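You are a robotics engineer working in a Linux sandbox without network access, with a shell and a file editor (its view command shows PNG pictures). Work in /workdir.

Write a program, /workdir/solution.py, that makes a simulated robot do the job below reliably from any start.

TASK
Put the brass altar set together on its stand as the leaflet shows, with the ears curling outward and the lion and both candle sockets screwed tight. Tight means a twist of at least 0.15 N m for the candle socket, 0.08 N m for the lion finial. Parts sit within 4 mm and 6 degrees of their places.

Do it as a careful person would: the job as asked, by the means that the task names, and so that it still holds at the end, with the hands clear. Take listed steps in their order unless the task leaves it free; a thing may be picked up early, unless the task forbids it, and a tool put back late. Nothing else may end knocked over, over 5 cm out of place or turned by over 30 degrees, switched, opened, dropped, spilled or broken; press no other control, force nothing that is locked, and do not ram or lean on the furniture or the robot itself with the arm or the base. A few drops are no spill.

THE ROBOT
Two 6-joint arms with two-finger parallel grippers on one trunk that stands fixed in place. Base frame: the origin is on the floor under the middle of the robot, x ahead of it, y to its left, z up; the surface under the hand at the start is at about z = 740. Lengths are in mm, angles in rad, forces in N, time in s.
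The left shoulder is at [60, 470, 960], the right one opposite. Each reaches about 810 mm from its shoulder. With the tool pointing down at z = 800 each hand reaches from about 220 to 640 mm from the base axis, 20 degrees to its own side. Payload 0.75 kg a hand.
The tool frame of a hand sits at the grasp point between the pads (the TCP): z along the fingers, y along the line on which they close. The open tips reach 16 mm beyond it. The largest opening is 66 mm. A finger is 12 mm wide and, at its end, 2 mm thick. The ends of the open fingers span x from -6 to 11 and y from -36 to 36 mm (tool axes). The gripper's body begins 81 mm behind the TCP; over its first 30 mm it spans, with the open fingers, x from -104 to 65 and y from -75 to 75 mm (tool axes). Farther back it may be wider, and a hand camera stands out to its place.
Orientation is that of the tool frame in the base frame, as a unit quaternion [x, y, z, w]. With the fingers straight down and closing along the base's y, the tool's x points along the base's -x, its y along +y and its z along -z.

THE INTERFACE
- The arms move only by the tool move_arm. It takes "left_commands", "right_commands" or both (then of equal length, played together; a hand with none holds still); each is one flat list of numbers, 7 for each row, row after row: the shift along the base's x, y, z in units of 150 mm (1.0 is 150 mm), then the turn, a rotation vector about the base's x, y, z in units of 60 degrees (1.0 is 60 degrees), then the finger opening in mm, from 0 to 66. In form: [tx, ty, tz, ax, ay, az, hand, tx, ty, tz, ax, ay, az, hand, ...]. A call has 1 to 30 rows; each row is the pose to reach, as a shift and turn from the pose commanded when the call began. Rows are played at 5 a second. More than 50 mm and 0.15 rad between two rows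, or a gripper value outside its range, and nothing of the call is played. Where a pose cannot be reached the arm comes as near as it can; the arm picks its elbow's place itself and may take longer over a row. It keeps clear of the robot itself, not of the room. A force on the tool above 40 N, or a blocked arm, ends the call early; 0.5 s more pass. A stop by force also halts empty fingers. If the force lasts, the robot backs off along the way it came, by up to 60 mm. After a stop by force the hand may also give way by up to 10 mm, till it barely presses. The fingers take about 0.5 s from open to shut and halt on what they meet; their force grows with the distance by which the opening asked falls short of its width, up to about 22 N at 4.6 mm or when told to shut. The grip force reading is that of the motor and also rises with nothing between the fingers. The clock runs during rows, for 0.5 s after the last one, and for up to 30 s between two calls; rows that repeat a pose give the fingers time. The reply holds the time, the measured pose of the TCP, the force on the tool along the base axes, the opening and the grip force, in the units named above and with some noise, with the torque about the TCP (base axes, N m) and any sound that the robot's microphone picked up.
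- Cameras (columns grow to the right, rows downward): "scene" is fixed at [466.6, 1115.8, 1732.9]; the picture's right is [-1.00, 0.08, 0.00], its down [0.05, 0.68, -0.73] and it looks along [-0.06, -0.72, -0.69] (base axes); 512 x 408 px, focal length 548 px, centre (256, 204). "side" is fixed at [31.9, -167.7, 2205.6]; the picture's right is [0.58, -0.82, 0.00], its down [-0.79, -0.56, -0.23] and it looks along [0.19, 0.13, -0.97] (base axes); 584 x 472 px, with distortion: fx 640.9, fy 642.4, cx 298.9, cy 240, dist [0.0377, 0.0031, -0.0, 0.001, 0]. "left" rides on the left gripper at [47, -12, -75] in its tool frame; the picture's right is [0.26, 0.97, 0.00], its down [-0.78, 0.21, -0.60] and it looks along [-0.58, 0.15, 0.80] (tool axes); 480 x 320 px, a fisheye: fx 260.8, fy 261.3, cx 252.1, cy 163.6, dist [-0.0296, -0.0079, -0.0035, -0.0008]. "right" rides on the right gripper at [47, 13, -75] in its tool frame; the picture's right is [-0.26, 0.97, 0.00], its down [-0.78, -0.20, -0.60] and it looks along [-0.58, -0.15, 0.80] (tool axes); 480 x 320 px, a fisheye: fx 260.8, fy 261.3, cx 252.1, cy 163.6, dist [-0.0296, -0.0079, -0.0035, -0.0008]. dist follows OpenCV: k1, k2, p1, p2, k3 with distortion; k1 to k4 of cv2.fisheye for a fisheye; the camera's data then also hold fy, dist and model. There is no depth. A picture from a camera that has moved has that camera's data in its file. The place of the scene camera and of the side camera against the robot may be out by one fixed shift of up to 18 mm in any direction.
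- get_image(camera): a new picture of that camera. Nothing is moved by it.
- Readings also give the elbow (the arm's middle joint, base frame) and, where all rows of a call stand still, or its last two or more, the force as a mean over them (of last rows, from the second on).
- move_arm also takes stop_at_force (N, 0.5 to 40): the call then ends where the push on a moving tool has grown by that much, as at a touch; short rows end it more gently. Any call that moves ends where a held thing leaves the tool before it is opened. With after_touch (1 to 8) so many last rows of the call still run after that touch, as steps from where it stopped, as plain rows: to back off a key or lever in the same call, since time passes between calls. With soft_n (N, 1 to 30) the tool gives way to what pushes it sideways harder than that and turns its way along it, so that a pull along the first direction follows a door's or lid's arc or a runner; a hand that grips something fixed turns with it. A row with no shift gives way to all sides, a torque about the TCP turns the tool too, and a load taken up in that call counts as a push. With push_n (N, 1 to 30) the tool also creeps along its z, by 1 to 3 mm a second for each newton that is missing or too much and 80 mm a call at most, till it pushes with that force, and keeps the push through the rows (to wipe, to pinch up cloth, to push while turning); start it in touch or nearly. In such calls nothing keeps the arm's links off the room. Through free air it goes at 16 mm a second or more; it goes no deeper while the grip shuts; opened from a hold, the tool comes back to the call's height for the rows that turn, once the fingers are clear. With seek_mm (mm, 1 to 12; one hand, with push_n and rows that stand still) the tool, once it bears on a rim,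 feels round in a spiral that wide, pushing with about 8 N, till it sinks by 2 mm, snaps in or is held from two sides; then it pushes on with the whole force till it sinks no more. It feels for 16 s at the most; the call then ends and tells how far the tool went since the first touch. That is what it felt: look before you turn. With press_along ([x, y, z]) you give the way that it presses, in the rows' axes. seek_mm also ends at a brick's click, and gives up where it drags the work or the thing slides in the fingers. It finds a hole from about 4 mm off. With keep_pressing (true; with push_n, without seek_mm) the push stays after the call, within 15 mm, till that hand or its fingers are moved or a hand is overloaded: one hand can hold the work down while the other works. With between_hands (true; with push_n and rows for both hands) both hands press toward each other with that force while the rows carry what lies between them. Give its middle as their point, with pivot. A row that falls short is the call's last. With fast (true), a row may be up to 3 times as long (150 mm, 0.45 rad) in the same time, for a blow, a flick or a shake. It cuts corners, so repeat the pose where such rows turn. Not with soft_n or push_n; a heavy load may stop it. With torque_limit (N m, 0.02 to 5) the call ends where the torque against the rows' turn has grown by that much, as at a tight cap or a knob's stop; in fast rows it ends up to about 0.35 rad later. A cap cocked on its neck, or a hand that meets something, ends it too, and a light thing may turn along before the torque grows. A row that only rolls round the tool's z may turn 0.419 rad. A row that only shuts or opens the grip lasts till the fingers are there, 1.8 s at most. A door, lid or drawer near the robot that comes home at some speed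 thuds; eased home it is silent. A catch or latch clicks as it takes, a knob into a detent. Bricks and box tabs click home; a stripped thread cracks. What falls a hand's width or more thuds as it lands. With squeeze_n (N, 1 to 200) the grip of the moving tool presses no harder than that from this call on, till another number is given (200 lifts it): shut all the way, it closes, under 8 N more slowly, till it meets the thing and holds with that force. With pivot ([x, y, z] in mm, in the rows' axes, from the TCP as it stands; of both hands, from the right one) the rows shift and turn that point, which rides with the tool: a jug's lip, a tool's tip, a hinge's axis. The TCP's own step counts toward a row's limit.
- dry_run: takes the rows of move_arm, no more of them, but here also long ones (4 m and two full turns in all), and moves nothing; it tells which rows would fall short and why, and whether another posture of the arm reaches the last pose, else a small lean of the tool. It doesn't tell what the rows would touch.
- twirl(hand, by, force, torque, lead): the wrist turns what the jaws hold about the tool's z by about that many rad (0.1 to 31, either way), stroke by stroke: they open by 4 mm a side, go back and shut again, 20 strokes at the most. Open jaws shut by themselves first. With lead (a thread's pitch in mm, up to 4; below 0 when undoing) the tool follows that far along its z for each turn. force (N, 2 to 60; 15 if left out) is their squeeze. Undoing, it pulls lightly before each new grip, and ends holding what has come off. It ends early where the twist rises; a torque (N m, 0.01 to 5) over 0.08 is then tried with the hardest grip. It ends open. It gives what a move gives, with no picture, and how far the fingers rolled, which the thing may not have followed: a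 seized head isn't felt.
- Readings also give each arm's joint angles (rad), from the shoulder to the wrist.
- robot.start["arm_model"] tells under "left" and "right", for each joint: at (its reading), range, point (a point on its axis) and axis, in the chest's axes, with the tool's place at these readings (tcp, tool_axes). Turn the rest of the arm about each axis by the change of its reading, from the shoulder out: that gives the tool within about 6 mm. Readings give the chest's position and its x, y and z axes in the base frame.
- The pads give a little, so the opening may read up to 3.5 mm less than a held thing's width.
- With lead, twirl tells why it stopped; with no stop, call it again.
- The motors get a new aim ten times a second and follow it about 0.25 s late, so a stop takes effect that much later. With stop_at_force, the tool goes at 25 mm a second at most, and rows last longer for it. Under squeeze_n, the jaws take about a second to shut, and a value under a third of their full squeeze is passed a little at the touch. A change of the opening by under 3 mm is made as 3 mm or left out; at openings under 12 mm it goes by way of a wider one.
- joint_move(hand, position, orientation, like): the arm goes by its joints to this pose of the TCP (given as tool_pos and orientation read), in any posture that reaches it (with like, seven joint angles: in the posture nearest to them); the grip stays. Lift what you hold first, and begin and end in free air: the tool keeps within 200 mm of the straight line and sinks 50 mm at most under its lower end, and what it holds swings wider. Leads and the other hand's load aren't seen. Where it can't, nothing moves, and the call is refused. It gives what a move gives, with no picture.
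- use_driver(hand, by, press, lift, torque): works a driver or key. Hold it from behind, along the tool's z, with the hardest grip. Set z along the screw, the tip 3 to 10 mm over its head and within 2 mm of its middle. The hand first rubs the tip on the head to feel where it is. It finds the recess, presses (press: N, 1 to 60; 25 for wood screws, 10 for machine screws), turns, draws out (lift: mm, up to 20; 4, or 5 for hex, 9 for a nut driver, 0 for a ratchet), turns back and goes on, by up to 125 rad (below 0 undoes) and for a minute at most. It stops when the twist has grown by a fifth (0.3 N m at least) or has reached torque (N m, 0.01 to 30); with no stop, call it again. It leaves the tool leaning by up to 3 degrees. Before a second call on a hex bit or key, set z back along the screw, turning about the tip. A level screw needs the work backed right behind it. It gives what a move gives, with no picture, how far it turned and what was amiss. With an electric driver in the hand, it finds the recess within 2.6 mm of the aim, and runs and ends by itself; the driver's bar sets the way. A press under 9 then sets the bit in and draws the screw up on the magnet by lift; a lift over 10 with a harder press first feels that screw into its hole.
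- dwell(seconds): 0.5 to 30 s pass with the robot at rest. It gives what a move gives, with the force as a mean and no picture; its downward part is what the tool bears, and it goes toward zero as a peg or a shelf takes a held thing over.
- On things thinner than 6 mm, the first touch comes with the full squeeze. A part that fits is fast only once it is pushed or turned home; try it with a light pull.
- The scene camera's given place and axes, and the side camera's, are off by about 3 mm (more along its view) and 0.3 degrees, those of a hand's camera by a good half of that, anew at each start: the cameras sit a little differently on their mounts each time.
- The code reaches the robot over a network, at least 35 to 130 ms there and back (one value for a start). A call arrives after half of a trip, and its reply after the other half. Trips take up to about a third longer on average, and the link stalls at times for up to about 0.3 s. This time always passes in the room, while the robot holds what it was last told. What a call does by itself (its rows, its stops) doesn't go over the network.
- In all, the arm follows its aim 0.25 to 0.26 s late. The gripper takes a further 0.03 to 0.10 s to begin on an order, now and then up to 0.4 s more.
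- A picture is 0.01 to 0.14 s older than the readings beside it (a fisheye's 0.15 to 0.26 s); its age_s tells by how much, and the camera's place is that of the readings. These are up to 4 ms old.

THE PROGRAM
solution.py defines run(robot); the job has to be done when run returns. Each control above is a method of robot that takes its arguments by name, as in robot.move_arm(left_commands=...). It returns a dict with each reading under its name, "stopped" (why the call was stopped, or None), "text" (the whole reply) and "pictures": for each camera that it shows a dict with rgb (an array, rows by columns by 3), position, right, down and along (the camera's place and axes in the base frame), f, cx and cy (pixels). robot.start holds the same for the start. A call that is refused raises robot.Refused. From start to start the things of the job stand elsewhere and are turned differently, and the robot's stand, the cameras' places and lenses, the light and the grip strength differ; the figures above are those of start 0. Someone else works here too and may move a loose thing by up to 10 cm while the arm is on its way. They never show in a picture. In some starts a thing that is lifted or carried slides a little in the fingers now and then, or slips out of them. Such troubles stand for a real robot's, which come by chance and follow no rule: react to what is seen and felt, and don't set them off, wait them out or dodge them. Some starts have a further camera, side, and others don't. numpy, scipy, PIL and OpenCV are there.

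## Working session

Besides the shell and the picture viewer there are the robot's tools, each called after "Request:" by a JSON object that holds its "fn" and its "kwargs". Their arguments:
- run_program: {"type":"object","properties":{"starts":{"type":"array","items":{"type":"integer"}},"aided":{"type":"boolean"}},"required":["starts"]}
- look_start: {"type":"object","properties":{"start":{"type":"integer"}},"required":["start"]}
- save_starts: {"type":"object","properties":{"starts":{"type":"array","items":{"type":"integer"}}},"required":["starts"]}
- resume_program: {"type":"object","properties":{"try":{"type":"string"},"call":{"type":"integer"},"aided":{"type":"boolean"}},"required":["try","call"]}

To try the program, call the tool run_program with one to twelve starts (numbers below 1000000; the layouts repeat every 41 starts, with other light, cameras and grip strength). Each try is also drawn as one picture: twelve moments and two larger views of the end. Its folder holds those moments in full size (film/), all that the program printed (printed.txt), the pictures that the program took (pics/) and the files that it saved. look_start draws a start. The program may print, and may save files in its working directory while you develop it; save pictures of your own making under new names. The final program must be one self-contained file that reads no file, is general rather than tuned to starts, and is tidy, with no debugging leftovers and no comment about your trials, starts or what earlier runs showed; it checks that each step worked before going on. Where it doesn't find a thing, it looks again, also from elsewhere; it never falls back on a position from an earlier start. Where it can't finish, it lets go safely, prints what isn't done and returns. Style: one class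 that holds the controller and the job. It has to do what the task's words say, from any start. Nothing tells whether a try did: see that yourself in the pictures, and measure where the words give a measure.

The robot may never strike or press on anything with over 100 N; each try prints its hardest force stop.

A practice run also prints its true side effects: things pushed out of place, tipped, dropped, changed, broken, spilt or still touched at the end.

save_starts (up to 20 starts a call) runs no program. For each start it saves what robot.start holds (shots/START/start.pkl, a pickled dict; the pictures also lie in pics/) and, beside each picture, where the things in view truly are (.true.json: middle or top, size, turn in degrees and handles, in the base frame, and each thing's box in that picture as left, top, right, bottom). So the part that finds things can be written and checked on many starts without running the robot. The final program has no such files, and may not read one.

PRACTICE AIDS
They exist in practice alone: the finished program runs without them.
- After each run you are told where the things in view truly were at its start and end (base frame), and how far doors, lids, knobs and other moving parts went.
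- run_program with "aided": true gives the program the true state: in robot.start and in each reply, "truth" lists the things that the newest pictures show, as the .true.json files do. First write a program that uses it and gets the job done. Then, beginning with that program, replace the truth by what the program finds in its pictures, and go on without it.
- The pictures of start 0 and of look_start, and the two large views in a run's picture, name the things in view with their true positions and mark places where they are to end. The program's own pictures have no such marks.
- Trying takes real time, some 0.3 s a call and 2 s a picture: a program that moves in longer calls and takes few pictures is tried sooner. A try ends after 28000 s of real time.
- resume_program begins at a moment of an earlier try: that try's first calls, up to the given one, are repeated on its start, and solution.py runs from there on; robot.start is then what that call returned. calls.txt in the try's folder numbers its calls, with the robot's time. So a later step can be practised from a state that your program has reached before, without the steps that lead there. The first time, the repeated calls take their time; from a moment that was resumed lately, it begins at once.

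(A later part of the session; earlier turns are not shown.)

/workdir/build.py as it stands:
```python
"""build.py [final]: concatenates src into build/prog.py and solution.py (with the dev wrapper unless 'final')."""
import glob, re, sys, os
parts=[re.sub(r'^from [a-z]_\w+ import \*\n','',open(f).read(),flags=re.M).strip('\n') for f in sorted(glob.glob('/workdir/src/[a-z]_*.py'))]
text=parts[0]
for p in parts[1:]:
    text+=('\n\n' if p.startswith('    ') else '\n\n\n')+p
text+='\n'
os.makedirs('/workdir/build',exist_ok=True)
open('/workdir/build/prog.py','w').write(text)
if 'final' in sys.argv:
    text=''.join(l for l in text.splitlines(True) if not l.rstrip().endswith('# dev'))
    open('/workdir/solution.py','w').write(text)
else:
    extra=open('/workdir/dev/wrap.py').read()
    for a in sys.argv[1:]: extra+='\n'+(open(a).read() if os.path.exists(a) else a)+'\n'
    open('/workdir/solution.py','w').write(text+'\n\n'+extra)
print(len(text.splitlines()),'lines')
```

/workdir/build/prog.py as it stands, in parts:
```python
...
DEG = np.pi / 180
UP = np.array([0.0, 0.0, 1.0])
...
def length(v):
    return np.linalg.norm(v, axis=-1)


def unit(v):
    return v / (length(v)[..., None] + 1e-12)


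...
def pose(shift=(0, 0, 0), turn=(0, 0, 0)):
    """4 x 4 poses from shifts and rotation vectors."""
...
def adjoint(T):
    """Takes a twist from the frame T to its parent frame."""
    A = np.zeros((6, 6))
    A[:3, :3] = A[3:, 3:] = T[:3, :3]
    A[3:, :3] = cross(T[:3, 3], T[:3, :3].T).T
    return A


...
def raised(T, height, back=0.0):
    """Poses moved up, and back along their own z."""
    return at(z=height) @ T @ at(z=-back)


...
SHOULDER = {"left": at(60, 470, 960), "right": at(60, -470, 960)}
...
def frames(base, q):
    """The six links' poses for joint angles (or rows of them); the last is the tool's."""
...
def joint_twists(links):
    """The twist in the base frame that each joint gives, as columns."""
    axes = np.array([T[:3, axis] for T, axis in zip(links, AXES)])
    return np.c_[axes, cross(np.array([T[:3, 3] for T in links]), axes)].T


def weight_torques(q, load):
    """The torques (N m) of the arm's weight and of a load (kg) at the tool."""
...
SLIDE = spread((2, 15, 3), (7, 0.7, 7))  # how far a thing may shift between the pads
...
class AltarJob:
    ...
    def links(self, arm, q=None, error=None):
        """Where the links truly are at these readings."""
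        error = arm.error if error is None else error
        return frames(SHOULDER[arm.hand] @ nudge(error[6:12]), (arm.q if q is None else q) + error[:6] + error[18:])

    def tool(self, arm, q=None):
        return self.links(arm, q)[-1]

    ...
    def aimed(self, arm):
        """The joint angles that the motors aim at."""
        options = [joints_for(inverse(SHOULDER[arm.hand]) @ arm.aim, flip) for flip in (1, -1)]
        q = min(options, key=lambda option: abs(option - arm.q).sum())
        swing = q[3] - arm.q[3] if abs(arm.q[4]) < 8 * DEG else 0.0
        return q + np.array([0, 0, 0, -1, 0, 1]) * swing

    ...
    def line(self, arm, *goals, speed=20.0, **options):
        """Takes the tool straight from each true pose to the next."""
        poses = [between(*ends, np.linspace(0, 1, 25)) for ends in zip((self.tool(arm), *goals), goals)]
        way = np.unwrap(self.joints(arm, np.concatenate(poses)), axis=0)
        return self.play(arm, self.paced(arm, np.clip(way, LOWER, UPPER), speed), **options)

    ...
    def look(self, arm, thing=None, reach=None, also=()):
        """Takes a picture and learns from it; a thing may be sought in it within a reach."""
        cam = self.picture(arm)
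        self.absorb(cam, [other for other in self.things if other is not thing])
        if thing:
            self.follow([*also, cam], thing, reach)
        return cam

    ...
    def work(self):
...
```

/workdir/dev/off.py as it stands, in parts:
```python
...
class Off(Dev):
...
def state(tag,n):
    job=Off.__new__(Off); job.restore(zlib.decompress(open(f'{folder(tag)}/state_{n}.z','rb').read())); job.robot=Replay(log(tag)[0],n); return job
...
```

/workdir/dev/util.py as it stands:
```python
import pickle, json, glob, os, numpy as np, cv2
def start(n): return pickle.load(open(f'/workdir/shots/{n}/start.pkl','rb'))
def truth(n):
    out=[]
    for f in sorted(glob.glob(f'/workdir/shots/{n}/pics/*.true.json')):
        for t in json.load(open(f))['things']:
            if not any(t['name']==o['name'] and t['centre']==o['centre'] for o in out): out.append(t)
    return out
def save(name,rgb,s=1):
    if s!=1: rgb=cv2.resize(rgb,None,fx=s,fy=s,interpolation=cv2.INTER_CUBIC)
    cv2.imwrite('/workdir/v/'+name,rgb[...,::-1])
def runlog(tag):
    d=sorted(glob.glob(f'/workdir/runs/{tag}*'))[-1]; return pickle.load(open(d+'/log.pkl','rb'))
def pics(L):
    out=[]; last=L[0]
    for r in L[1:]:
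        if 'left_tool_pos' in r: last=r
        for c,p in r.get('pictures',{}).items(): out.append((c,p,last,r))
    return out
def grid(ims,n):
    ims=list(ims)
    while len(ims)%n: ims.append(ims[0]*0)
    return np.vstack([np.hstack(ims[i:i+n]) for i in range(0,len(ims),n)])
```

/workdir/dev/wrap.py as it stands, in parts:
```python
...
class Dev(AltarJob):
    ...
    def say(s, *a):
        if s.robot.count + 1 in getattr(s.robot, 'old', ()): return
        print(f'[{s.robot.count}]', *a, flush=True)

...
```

```bash
cd /workdir/dev && export OMP_NUM_THREADS=1 && python - <<'E'
from off import *
import io, contextlib
old=Off.send
out=[]
def send(s,arm,aims,*a,**k):
    q0=arm.q.copy(); stop=old(s,arm,aims,*a,**k)
    q=arm.q; links=frames(SHOULDER[arm.hand],q); J=adjoint(pose(-links[-1][:3,3]))@joint_twists(links)
    r=s.robot.calls[s.robot.count][2]; h=arm.hand
    ext=J.T@np.r_[r[h+'_torque'],np.array(r[h+'_ft_force'])/1000]
    out.append(f'{s.robot.count} q {(q/DEG).round(1)} aim-q {((s.aimed(arm)-q)/DEG).round(2)} tau {(weight_torques(q,0)+ext).round(1)} g {weight_torques(q,0)[1]:.1f}')
    if s.robot.count>=last: raise KeyboardInterrupt
    return stop
Off.send=send
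for tag,last in (('021_start7',56),('021_start4',52)):
    job=state(tag,38)
    with contextlib.redirect_stdout(io.StringIO()):
        try: job.work()
        except KeyboardInterrupt: pass
print('\n'.join(out))
E
```

```text
39 q [ -9.6 -48.2 117.9  -0.3 100.2   0.2] aim-q [-0.63 -0.08  0.02  0.17 -0.21 -0.38] tau [ 0.2 -0.5  2.2  0.4 -0.3  0. ] g -0.3
40 q [-36.7  47.8  56.8  41.3  54.2 -74. ] aim-q [-0.4  -0.74 -0.45  0.83 -0.57 -0.82] tau [ 1.2  9.3  5.7 -0.6  1.8  0. ] g 8.8
42 q [-36.7  47.3  57.8  41.8  53.6 -74.5] aim-q [-0.12 -2.33 -0.08  0.44 -0.23 -0.35] tau [-1.1  8.7  1.7 -0.2 -1.6  0. ] g 8.8
43 q [-34.6  55.9  53.3  43.7  49.2 -76.2] aim-q [ 0.18 -0.46 -1.4   0.12  0.27 -0.24] tau [ 0.9  9.2  5.2 -0.6  1.7 -0. ] g 9.1
45 q [-34.6  55.9  53.2  43.5  49.6 -76.2] aim-q [-0.27 -1.33 -1.18 -0.07  0.07 -0.01] tau [ 0.3  9.8  4.  -0.4  0.2  0. ] g 9.1
46 q [-34.7  55.9  53.2  43.5  49.4 -76.2] aim-q [-0.34 -0.95 -1.21 -0.07  0.3   0.15] tau [ 0.3  8.2  3.  -0.2  0.1  0. ] g 9.1
47 q [-34.7  55.6  53.2  43.9  49.4 -76.2] aim-q [-0.36 -0.65 -1.19 -0.48  0.28  0.14] tau [1.1 8.4 4.2 0.1 1.2 0.2] g 9.1
48 q [-34.8  55.2  52.1  41.1  52.4 -72.2] aim-q [-0.22 -5.64 -1.69  0.58 -0.16  0.11] tau [-1.8 17.6  5.9 -1.6 -1.9 -0. ] g 9.1
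50 q [-35.2  54.6  53.2  40.6  54.9 -72.3] aim-q [-0.13 -2.54 -1.03  0.63 -0.04 -0.13] tau [ 0.2 10.6  4.4 -0.6  0.3 -0. ] g 9.1
51 q [-35.2  52.8  55.8  40.7  59.4 -73. ] aim-q [-0.13 -2.49 -1.    0.65  0.01 -0.13] tau [-0.1 10.   3.9 -0.5  0.   0. ] g 8.9
53 q [-38.7  29.8  95.4 -60.3  39.4  92.2] aim-q [ 0.2  -1.55 -2.41  0.8   3.11 -3.64] tau [ 0.3  6.9  3.1  0.5 -0.1  0.1] g 7.0
55 q [-38.7  30.8  91.5 -56.3  42.2  86.9] aim-q [-0.37 -1.36 -0.92 -0.26 -0.36 -0.21] tau [-0.5 10.2  7.   1.3  1.1  0. ] g 7.2
56 q [-38.7  29.7  92.3 -55.6  42.1  86.9] aim-q [-0.12 -3.03 -0.14 -1.   -0.39  0.29] tau [ 0.6 11.5  4.   0.8 -1.1  0. ] g 7.1
39 q [-10.1 -47.8 117.9  -0.  100.1  -0.1] aim-q [-0.2  -0.4  -0.02 -0.16 -0.07 -0.1 ] tau [ 0.2 -0.4  2.7  0.4 -0.   0. ] g -0.3
40 q [  2.   18.6  96.  -13.7  66.6  96.3] aim-q [-0.26 -0.34 -0.91 -0.5  -0.24  0.44] tau [-0.2  6.3  4.9  0.3  1.1 -0. ] g 6.0
42 q [  0.9  24.7 100.7 -15.7  55.6  98.9] aim-q [-0.37 -0.18 -0.17 -0.36 -0.07  0.26] tau [-0.   5.7  2.5  0.2 -0.1 -0. ] g 6.2
44 q [  0.9  24.7 100.7 -15.9  55.7  99. ] aim-q [-0.42 -0.22 -0.14 -0.14 -0.18  0.14] tau [ 0.4  4.6  2.3  0.2  0.2 -0.1] g 6.2
45 q [  0.9  21.4  98.7 -14.6  60.9  97. ] aim-q [-0.35 -2.39 -1.21 -0.35 -0.07 -0.26] tau [ 0.3 10.3  5.5  0.8 -0.2  0.1] g 6.1
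47 q [-50.5  40.6  62.7  -8.9  66.7  50.3] aim-q [ 0.36 -0.87 -1.83 -0.54  0.31 -0.49] tau [-0.2 10.9  6.   0.4  1.2  0.1] g 8.2
49 q [-50.4  41.4  63.8  -9.1  65.5  50.7] aim-q [ 0.37 -1.21 -0.48 -0.66 -0.51  0.25] tau [-0.6 10.3  5.   0.1  0.7 -0. ] g 8.2
50 q [-50.4  41.1  63.8  -9.3  65.2  50.9] aim-q [ 0.37 -3.16 -1.57 -0.49 -0.28  0.07] tau [ 0.1 13.6  6.4  0.5  0.3 -0. ] g 8.2
53 q [  35.2   25.2  121.8  102.4   37.4 -125.7] aim-q [ 0.19 -0.37 -0.63  0.28  0.4   0.26] tau [ 0.5  4.8  2.7 -0.5 -0.  -0. ] g 5.8
```

```bash
cd /workdir && export OMP_NUM_THREADS=1 && cat > dev/x_lift.py <<'E'
RESUME=('021_start7',38,'021_start7',47)
def leave(s,arm):
    def tell(w):
        q=arm.q; links=frames(SHOULDER[arm.hand],q); J=adjoint(pose(-links[-1][:3,3]))@joint_twists(links)
        ext=J.T@np.r_[arm.torque,arm.force/1000]
        s.say(w,'q',(q/DEG).round(1),'aim-q',((s.aimed(arm)-q)/DEG).round(1)[1:3],'tau',(weight_torques(q,0)+ext).round(1)[1:3],'g',weight_torques(q,0.5)[1].round(1),'r',length(links[-1][:2,3]-SHOULDER[arm.hand][:2,3]).round(),'z',links[-1][2,3].round(1),'F',arm.force)
    start=s.tool(arm); tell('start')
    for h in (5,10,15,20,30,40,50):
        s.line(arm,raised(start,h),speed=10.0,learn=False); tell(f'up {h}')
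    s.line(arm,start,speed=10.0,learn=False); tell('down')
    inward=unit((SHOULDER[arm.hand][:3,3]-start[:3,3])*[1,1,0])
    for d in range(15,120,15):
        s.line(arm,pose(inward*d+UP*8)@start,speed=8.0,learn=False); tell(f'in {d}')
    s.look(arm,arm.held,SLIDE)
    for d in range(90,-10,-15):
        s.line(arm,pose(inward*d+UP*30)@start,speed=8.0,learn=False); tell(f'out {d}')
    raise KeyError
Dev.leave=leave
E
python build.py dev/x_lift.py
```

```text
1827 lines
```

Request:
{"fn": "resume_program", "kwargs": {"try": "021_start7", "call": 47, "aided": true}}

```text
start 7: the program ran to its end; ended at 141 s after 23 calls; force stops 0; side effects: lu burner is still touched; picture: runs/022_start7/film.png
truly, at the start (base frame, mm): altar stand middle [408.0, 43.0, 755.0], turned -90.0 degrees; candlestick foot middle [308.0, 411.0, 822.0], turned 156.0 degrees; brass baluster middle [318.0, 313.0, 763.0], turned -93.0 degrees; wax catcher middle [257.0, -23.0, 753.0], turned -113.0 degrees; brass sleeve middle [269.0, 113.0, 760.0], turned -81.0 degrees; altar candle middle [292.0, -248.0, 781.0], turned -90.0 degrees; candlestick foot middle [533.0, -212.0, 822.0], turned -30.0 degrees; brass baluster middle [508.0, -367.0, 763.0], turned 96.0 degrees; wax catcher middle [398.0, -236.0, 753.0], turned -151.0 degrees; brass sleeve middle [286.0, 164.0, 760.0], turned 63.0 degrees; altar candle middle [292.0, -408.0, 781.0], turned -90.0 degrees; brass incense burner middle [655.0, 177.0, 791.0], turned -165.0 degrees; burner ear middle [292.0, -307.0, 787.0], turned -90.0 degrees; burner ear middle [292.0, -363.0, 787.0], turned -90.0 degrees; burner lid middle [235.0, -143.0, 761.0], turned 143.0 degrees; candle socket middle [228.0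, 280.0, 756.0], turned 91.0 degrees
truly, at the end (base frame, mm): altar stand middle [408.0, 43.0, 755.0], turned -90.0 degrees; candlestick foot middle [308.0, 411.0, 822.0], turned 156.0 degrees; brass baluster middle [318.0, 313.0, 763.0], turned -93.0 degrees; wax catcher middle [257.0, -23.0, 753.0], turned -113.0 degrees; brass sleeve middle [269.0, 113.0, 760.0], turned -81.0 degrees; altar candle middle [292.0, -248.0, 781.0], turned -90.0 degrees; candlestick foot middle [533.0, -212.0, 822.0], turned -30.0 degrees; brass baluster middle [508.0, -367.0, 763.0], turned 96.0 degrees; wax catcher middle [398.0, -236.0, 753.0], turned -151.0 degrees; brass sleeve middle [286.0, 164.0, 760.0], turned 63.0 degrees; altar candle middle [292.0, -408.0, 781.0], turned -90.0 degrees; brass incense burner middle [652.0, 177.0, 813.0], turned -166.0 degrees; burner ear middle [292.0, -307.0, 787.0], turned -90.0 degrees; burner ear middle [292.0, -363.0, 787.0], turned -90.0 degrees; burner lid middle [235.0, -143.0, 761.0], turned 143.0 degrees; candle socket middle [228.0, 280.0, 756.0], turned 91.0 degrees
z 838.9 F [ 0.77 -0.81  2.43]
[56] in 15 q [-35.   51.4  61.1  45.8  47.3 -79.2] aim-q [-3.3 -1.2] tau [13.2  3.7] g 12.0 r 643.0 z 839.5 F [10.49 -7.02 -9.16]
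[57] in 30 q [-35.2  48.2  67.2  47.6  45.8 -82.3] aim-q [-3.2 -0.9] tau [13.3  3.8] g 11.6 r 628.0 z 840.4 F [ 9.9  -6.55 -9.73]
[58] in 45 q [-35.4  45.4  72.7  50.1  44.1 -86. ] aim-q [-3.3 -0.7] tau [12.7  3.5] g 11.3 r 614.0 z 840.4 F [ 9.02 -6.28 -9.22]
[59] in 60 q [-35.8  42.6  78.2  52.6  42.7 -89.5] aim-q [-3.2 -0.9] tau [12.7  3.7] g 11.0 r 598.0 z 840.9 F [ 7.95 -5.85 -9.72]
[60] in 75 q [-36.1  40.   83.3  55.   41.6 -93.1] aim-q [-3. -1.] tau [12.2  3.5] g 10.6 r 582.0 z 841.0 F [ 7.98 -5.37 -9.43]
[61] in 90 q [-36.4  37.6  87.9  57.1  40.6 -96. ] aim-q [-2.9 -1. ] tau [11.9  3.4] g 10.3 r 568.0 z 841.5 F [ 7.54 -4.98 -9.55]
[62] in 105 q [-36.7  35.4  91.9  58.5  40.  -98.2] aim-q [-2.9 -0.5] tau [11.4  3.2] g 10.0 r 553.0 z 842.8 F [ 7.41 -4.94 -9.33]
[64] out 90 q [-36.4  35.2  87.1  53.7  42.3 -91.5] aim-q [-2.8 -1.7] tau [12.8  6. ] g 10.3 r 568.0 z 864.6 F [ 1.13 -1.34 -9.83]
[65] out 75 q [-36.1  37.9  82.3  51.7  43.4 -89.1] aim-q [-1.1 -1.6] tau [11.   7.1] g 10.6 r 583.0 z 863.1 F [-6.61  4.34 -4.39]
[66] out 60 q [-35.8  40.5  77.4  49.8  44.5 -86. ] aim-q [-1.1 -1.7] tau [11.3  7.2] g 10.9 r 598.0 z 862.4 F [-6.89  4.47 -4.34]
[67] out 45 q [-35.5  43.3  72.2  47.9  45.8 -82.8] aim-q [-1.1 -1.8] tau [11.7  7.4] g 11.3 r 614.0 z 861.9 F [-7.5   5.06 -4.22]
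[68] out 30 q [-35.2  46.3  66.2  45.6  47.6 -79.5] aim-q [-1.2 -1.6] tau [11.9  7. ] g 11.6 r 629.0 z 862.7 F [-6.53  3.58 -4.09]
[69] out 15 q [-34.9  49.6  59.9  43.3  49.5 -76.3] aim-q [-1.1 -1.8] tau [12.7  7.9] g 11.9 r 644.0 z 861.8 F [-9.26  5.84 -4.51]
[70] out 0 q [-34.7  53.1  53.2  41.5  51.5 -73.1] aim-q [-0.9 -2.5] tau [12.9  7.9] g 12.2 r 658.0 z 860.5 F [-9.31  6.42 -4.19]
Traceback (most recent call last):
  File "solution.py", line 1916, in run
    job.work()
    ~~~~~~~~^^
  File "solution.py", line 1817, in work
    self.step()
    ~~~~~~~~~^^
  File "solution.py", line 1801, in step
    self.carry_out(*(early or self.next_leg(seats)))
    ~~~~~~~~~~~~~~^^^^^^^^^^^^^^^^^^^^^^^^^^^^^^^^^^
  File "solution.py", line 1767, in carry_out
    self.pick(leg.arm, thing, leg.hold)
    ~~~~~~~~~^^^^^^^^^^^^^^^^^^^^^^^^^^
  File "solution.py", line 1572, in pick
    self.leave(arm)
    ~~~~~~~~~~^^^^^
  File "solution.py", line 1938, in leave
    raise KeyError
KeyError

== 70 t=141 cpu=2 end
wall 60 in calls 58
```

```bash
cd /workdir && head -11 runs/022_start7/printed.txt | cut -c1-190
```

```text
== 38 t=98 cpu=0 burner
[47] gap 55.8 of 56 moved [-3.98 -0.01 -2.14]
[47] start q [-34.7  55.6  53.2  43.9  49.4 -76.2] aim-q [-0.6 -1.2] tau [8.1 3.4] g 12.3 r 662.0 z 838.8 F [-1.58  1.64  2.07]
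[48] up 5 q [-34.7  55.3  53.   43.   49.6 -75.6] aim-q [-3.4 -1.4] tau [14.5  5. ] g 12.3 r 661.0 z 840.8 F [ 8.21 -5.57 -9.83]
[49] up 10 q [-34.7  55.2  53.1  43.3  49.8 -75.2] aim-q [-3.7 -1.6] tau [14.7  4.5] g 12.3 r 661.0 z 842.3 F [ 10.94  -7.33 -10.88]
[50] up 15 q [-34.7  54.7  53.   42.2  50.4 -74.1] aim-q [-3.6 -1.7] tau [15.1  6.2] g 12.3 r 660.0 z 846.1 F [  3.91  -2.7  -10.2 ]
[51] up 20 q [-34.7  54.2  52.8  42.   50.9 -73.7] aim-q [-3.5 -1.7] tau [15.   6.1] g 12.3 r 660.0 z 852.5 F [ 4.47 -3.62 -9.91]
[52] up 30 q [-34.7  54.   52.8  41.3  51.7 -73. ] aim-q [-4.1 -2.1] tau [15.9  6.2] g 12.3 r 658.0 z 853.0 F [  5.84  -4.6  -11.85]
[53] up 40 q [-34.6  53.9  51.6  40.2  52.9 -71.3] aim-q [-4.7 -1.5] tau [16.5  6.3] g 12.3 r 658.0 z 858.6 F [  7.3   -5.64 -12.97]
[54] up 50 q [-34.6  53.8  50.9  40.   53.7 -70.2] aim-q [-5.3 -1.4] tau [15.5  3.4] g 12.3 r 659.0 z 864.0 F [ 19.36 -13.42 -13.3 ]
[55] down q [-34.7  55.3  53.8  44.3  49.  -76.5] aim-q [-0.6 -1. ] tau [7.6 2.6] g 12.3 r 661.0 z 838.9 F [ 0.77 -0.81  2.43]
```

```bash
cd /workdir; sed -n '/^== 64/,/^== 183/p' runs/021_start3/printed.txt | cut -c1-140; sed -n '/^== 77/,/^== 159/p' runs/021_start7/printed.txt | cut -c1-140;  sed -n '/^== 105/,/^== 120/p' runs/021_start0/printed.txt | cut -c1-140
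```

```text
== 64 t=133 cpu=19 ear
[64] leg ear left cost 0.67 pitch 30.0 width 7.5 
[67] near ear 0.78 moved [-0.25  0.08 -0.73 -0.15 -0.19 -0.02]
[71] at 0.64 off [ 0.35 -0.17 -0.14  0.28 -1.14 -1.1 ]
[74] gap 7.4 of 7.5 moved [-0.46 -0.53 -0.51]
[76] held 0.56 in hand [-0.18 -0.16 -0.76  0.64 -0.05  0.46] gap 7.4
[79] shifted ear 0.58 0.7 [ 0.8  -5.28  0.72 -2.24  0.53  2.41]
[83] view 0.66 0.48 297.0 cos 0.41 changed [-0.06  2.13  1.25]
[85] hover [0.2  0.9  3.42] lean 1.3
[87] shifted ear 0.57 0.72 [-1.14 -3.78  1.14 -1.18 -0.05  1.17]
[87] hover [-0.32 -2.1   1.3 ] lean 3.6
[89] hover [-1.31  3.89  3.49] lean 3.4
[91] hover [ 0.11 -1.1   4.27] lean 1.3
[93] hover [-0.6   2.52  2.53] lean 1.9
[95] hover [-0.83 -1.39  4.11] lean 1.8
[97] entered off [-0.54 -0.14 -0.32  0.81 -0.49 16.98] F [-1.25  0.88  8.4 ] fit 0.65
[102] view 0.65 0.58 294.0 cos 0.33 changed [0.23 2.78 1.09]
[104] hover [-0.83 -0.62  3.34] lean 1.1
[106] shifted ear 0.57 0.68 [-0.08 -6.2   0.43 -2.34  0.75  2.84]
[106] hover [ 0.89 -7.15  1.2 ] lean 6.5
[108] shifted ear 0.24 0.56 [-2.38  5.95 -1.01  2.49 -0.45 -4.13]
[108] hover [0.15 6.84 6.92] lean 6.1
[110] hover [ 0.66 -0.3   3.23] lean 0.9
[112] entered off [-0.12  0.45 -0.05  0.02 -1.03 11.42] F [ 1.54 -1.24  1.64] fit 0.65
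[115] down off [-0.23  0.15 -0.15 -0.4  -0.21 -0.02] F [ 0.37 -0.05  3.56] fit 0.65
[118] left off [-1.21  0.56 -0.63  1.22 -0.84 -0.35] F [-5.87  6.83 -1.2 ] fit 0.93
== 118 t=228 cpu=24 ear
[118] leg ear right cost 1.1 pitch 30.0 width 7.5 
[121] near ear 0.81 moved [ 0.03  0.01  0.06 -0.46 -0.16  0.07]
[123] at 0.6 off [-0.51  0.47 -0.07  1.51  0.96  1.26]
[125] gap 7.4 of 7.5 moved [ 0.46 -0.4  -0.13]
[127] held 0.74 in hand [-0.43  1.17 -1.9  -1.61 -0.33  0.41] gap 7.4
[129] shifted ear 0.5 0.68 [-1.94  3.78 -2.58 -2.96 -0.42  6.27]
[134] view 0.62 0.18 216.0 cos 0.07 changed [-0.14 -4.16 -0.04]
[136] shifted ear 0.16 0.4 [ 2.13 -2.55  3.79  0.96 -0.53 -6.3 ]
[136] hover [ 1.64 -2.12  8.53] lean 2.8
[138] hover [0.06 2.03 1.9 ] lean 1.0
[140] hover [-1.5  -1.79 -0.34] lean 1.0
[142] shifted ear 0.39 0.49 [ 0.44 -1.44  2.71 -0.06 -0.37  2.96]
[142] hover [-1.15  3.56  0.07] lean 2.1
[144] shifted ear 0.38 0.53 [-0.13  1.66  1.37 -0.64 -0.47 -4.03]
[144] hover [ 0.33 -3.07  7.63] lean 2.0
[146] shifted ear 0.24 0.5 [-1.75  3.13 -1.48 -2.14 -0.58  9.57]
[146] hover [ 0.58  3.34 -4.69] lean 3.4
[148] entered off [-0.03  0.16  0.2  -2.69 -0.23 12.41] F [ 5.65  8.05 -1.3 ] fit 0.53
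[151] down off [ 0.14  1.1  -0.24 -4.37  1.14  7.27] F [-1.38 -2.17  8.56] fit 0.53
[154] left off [ 0.31  0.1  -1.57 -4.42  0.84  7.51] F [ 0.3   0.49 -3.13] fit None
== 154 t=300 cpu=28 ear
[154] leg ear left cost 0.06 pitch 0.0 width 7.5 
[157] near ear 0.9 moved [ 0.73  0.05  2.97  1.03 -0.81  0.67]
[160] shifted ear 0.36 0.53 [ 0.   -0.    3.28 -2.85  3.98 -0.  ]
[160] at 0.53 off [-0.07  0.21  3.43 -3.37  2.8  -1.79]
[162] gap 7.0 of 7.5 moved [ 0.27  0.13 -0.36]
[164] shifted ear 0.59 0.79 [-0.88 -0.76  0.22 -7.5  -0.48  6.46]
[164] held 0.79 in hand [ 0.85 -0.69 -0.19  7.76  0.33 -6.48] gap 7.0
[172] view 0.86 0.63 237.0 cos 0.27 changed [0.12 0.72 0.46]
[174] hover [-0.05 -0.28  2.18] lean 0.3
[176] entered off [-0.23 -0.25  0.28  0.51  0.07  9.42] F [ 0.25 -1.16  1.23] fit 0.87
[180] down off [-0.2  -0.11  0.05  0.8  -0.33  0.94] F [-0.53  0.32  7.53] fit 0.87
[183] left off [0.69 0.12 1.14 0.91 0.43 1.15] F [ 0.02 -0.06 -3.47] fit 0.92
== 183 t=367 cpu=30 lid
== 77 t=157 cpu=23 ear
[77] leg ear right cost 0.2 pitch 15.0 width 7.5 
[80] near ear 0.82 moved [ 0.17 -0.26 -0.85  0.35  0.57 -0.01]
[82] at 0.72 off [ 0.23  0.5   0.05  0.13 -1.32 -0.15]
[85] gap 7.2 of 7.5 moved [-0.1  -0.67 -0.29]
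[87] held 0.78 in hand [ 0.37  1.04 -0.07 -2.08  0.29  0.59] gap 7.2
[94] shifted ear 0.17 0.32 [ 0.43 -4.96  0.06  4.34 -0.23 -2.39]
[94] view 0.76 0.32 216.0 cos 0.24 changed [ 0.6  -0.28  2.2 ]
[96] hover [-0.87 -0.51  1.95] lean 0.8
[98] shifted ear 0.36 0.58 [-1.22 12.09  0.7   0.71  0.56  3.98]
[98] hover [ -1.88 -12.41  -3.76] lean 12.5
[100] shifted ear 0.08 0.43 [ 0.   -8.41  2.94 -2.74  0.76 -2.25]
[100] hover [-2.35  9.43  5.26] lean 8.4
[102] hover [ 0.79 -2.48  1.77] lean 1.4
[104] shifted ear 0.23 0.35 [ 2.3  -1.54  1.05 -0.49  0.86 -2.29]
[104] hover [0.49 1.81 5.96] lean 2.6
[106] shifted ear 0.02 0.37 [-1.54 -0.58 -4.39  1.    0.15 -1.77]
[106] hover [-1.17 -1.61  5.45] lean 1.0
[108] shifted ear 0.49 0.63 [-0.22 -6.99 -2.86 -6.06  0.01  1.06]
[108] entered off [  0.23   6.58   3.22 -10.66  -1.24  12.33] F [-0.14 -0.8   2.39] fit 0.63
[111] down off [ 0.25  1.23  0.61 -7.93 -1.77  6.46] F [-5.61 -6.3   3.2 ] fit 0.63
[114] left off [-0.07 -0.11  0.64 -7.67 -1.43  5.58] F [ 0.4   0.52 -2.77] fit None
== 114 t=233 cpu=27 ear
[114] leg ear left cost 0.57 pitch 15.0 width 7.5 
[117] near ear 0.76 moved [ 0.6   0.14  1.07  1.01 -0.02  2.56]
[119] at 0.46 off [0.84 0.11 0.73 0.57 0.66 2.07]
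[122] gap 7.0 of 7.5 moved [0.33 0.13 0.59]
[124] held 0.68 in hand [ 1.58 -0.08  4.39  1.89  0.29  3.1 ] gap 7.0
[133] shifted ear 0.44 0.69 [ 0.53  1.33  2.78 -1.87  0.88  7.72]
[133] view 0.6 0.69 241.0 cos 0.31 changed [-0.88  2.49 -7.16]
[135] hover [-1.79  1.18 -2.16] lean 0.6
[137] hover [ 0.47 -0.31  2.4 ] lean 0.8
[139] entered off [-0.82  0.43  0.03 -1.75 -0.82 18.47] F [ 3.85 -5.8   2.42] fit 0.7
[145] view 0.72 0.64 223.0 cos 0.21 changed [ 0.05  0.   -0.53]
[147] hover [0.87 0.39 3.12] lean 0.2
[149] hover [-1.27 -0.88  2.02] lean 0.6
[151] hover [-0.72  0.57  1.04] lean 0.4
[153] entered off [ 0.1  -0.3  -0.26  0.42  0.47  8.54] F [-1.27  1.77  0.63] fit 0.74
[156] down off [-0.21 -0.11 -0.16  0.33 -0.59  0.9 ] F [ 0.89 -1.27  9.31] fit 0.74
[159] left off [ 0.07  0.03 -0.28  0.06  0.    0.22] F [-6.54  8.37 -1.98] fit 0.94
== 159 t=313 cpu=31 ear
== 105 t=204 cpu=25 ear
[105] leg ear right cost 4.29 pitch 45.0 width 7.5 
[108] near ear 0.82 moved [-0.04 -0.1  -0.01  0.41  0.08  0.07]
[110] at 0.69 off [ 0.67 -0.21  0.29  0.75  1.68  0.13]
[112] gap 7.5 of 7.5 moved [-0.12 -0.05  0.12]
[114] held 0.81 in hand [-1.47 -0.43 -1.43  1.22 -1.31  0.05] gap 7.5
Trying again: the right hand was stopped short.
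== 120 t=242 cpu=27 ear
```

```bash
cd /workdir && ls && wc -l src/*.py
```

```text
build
build.py
dev
old
pics
runs
shots
snap
solution.py
src
start0
v
   243 src/a_geom.py
   151 src/b_see.py
   134 src/c_arm.py
   150 src/d_parts.py
   488 src/e_job.py
   264 src/f_plan.py
   399 src/g_work.py
  1829 total
```

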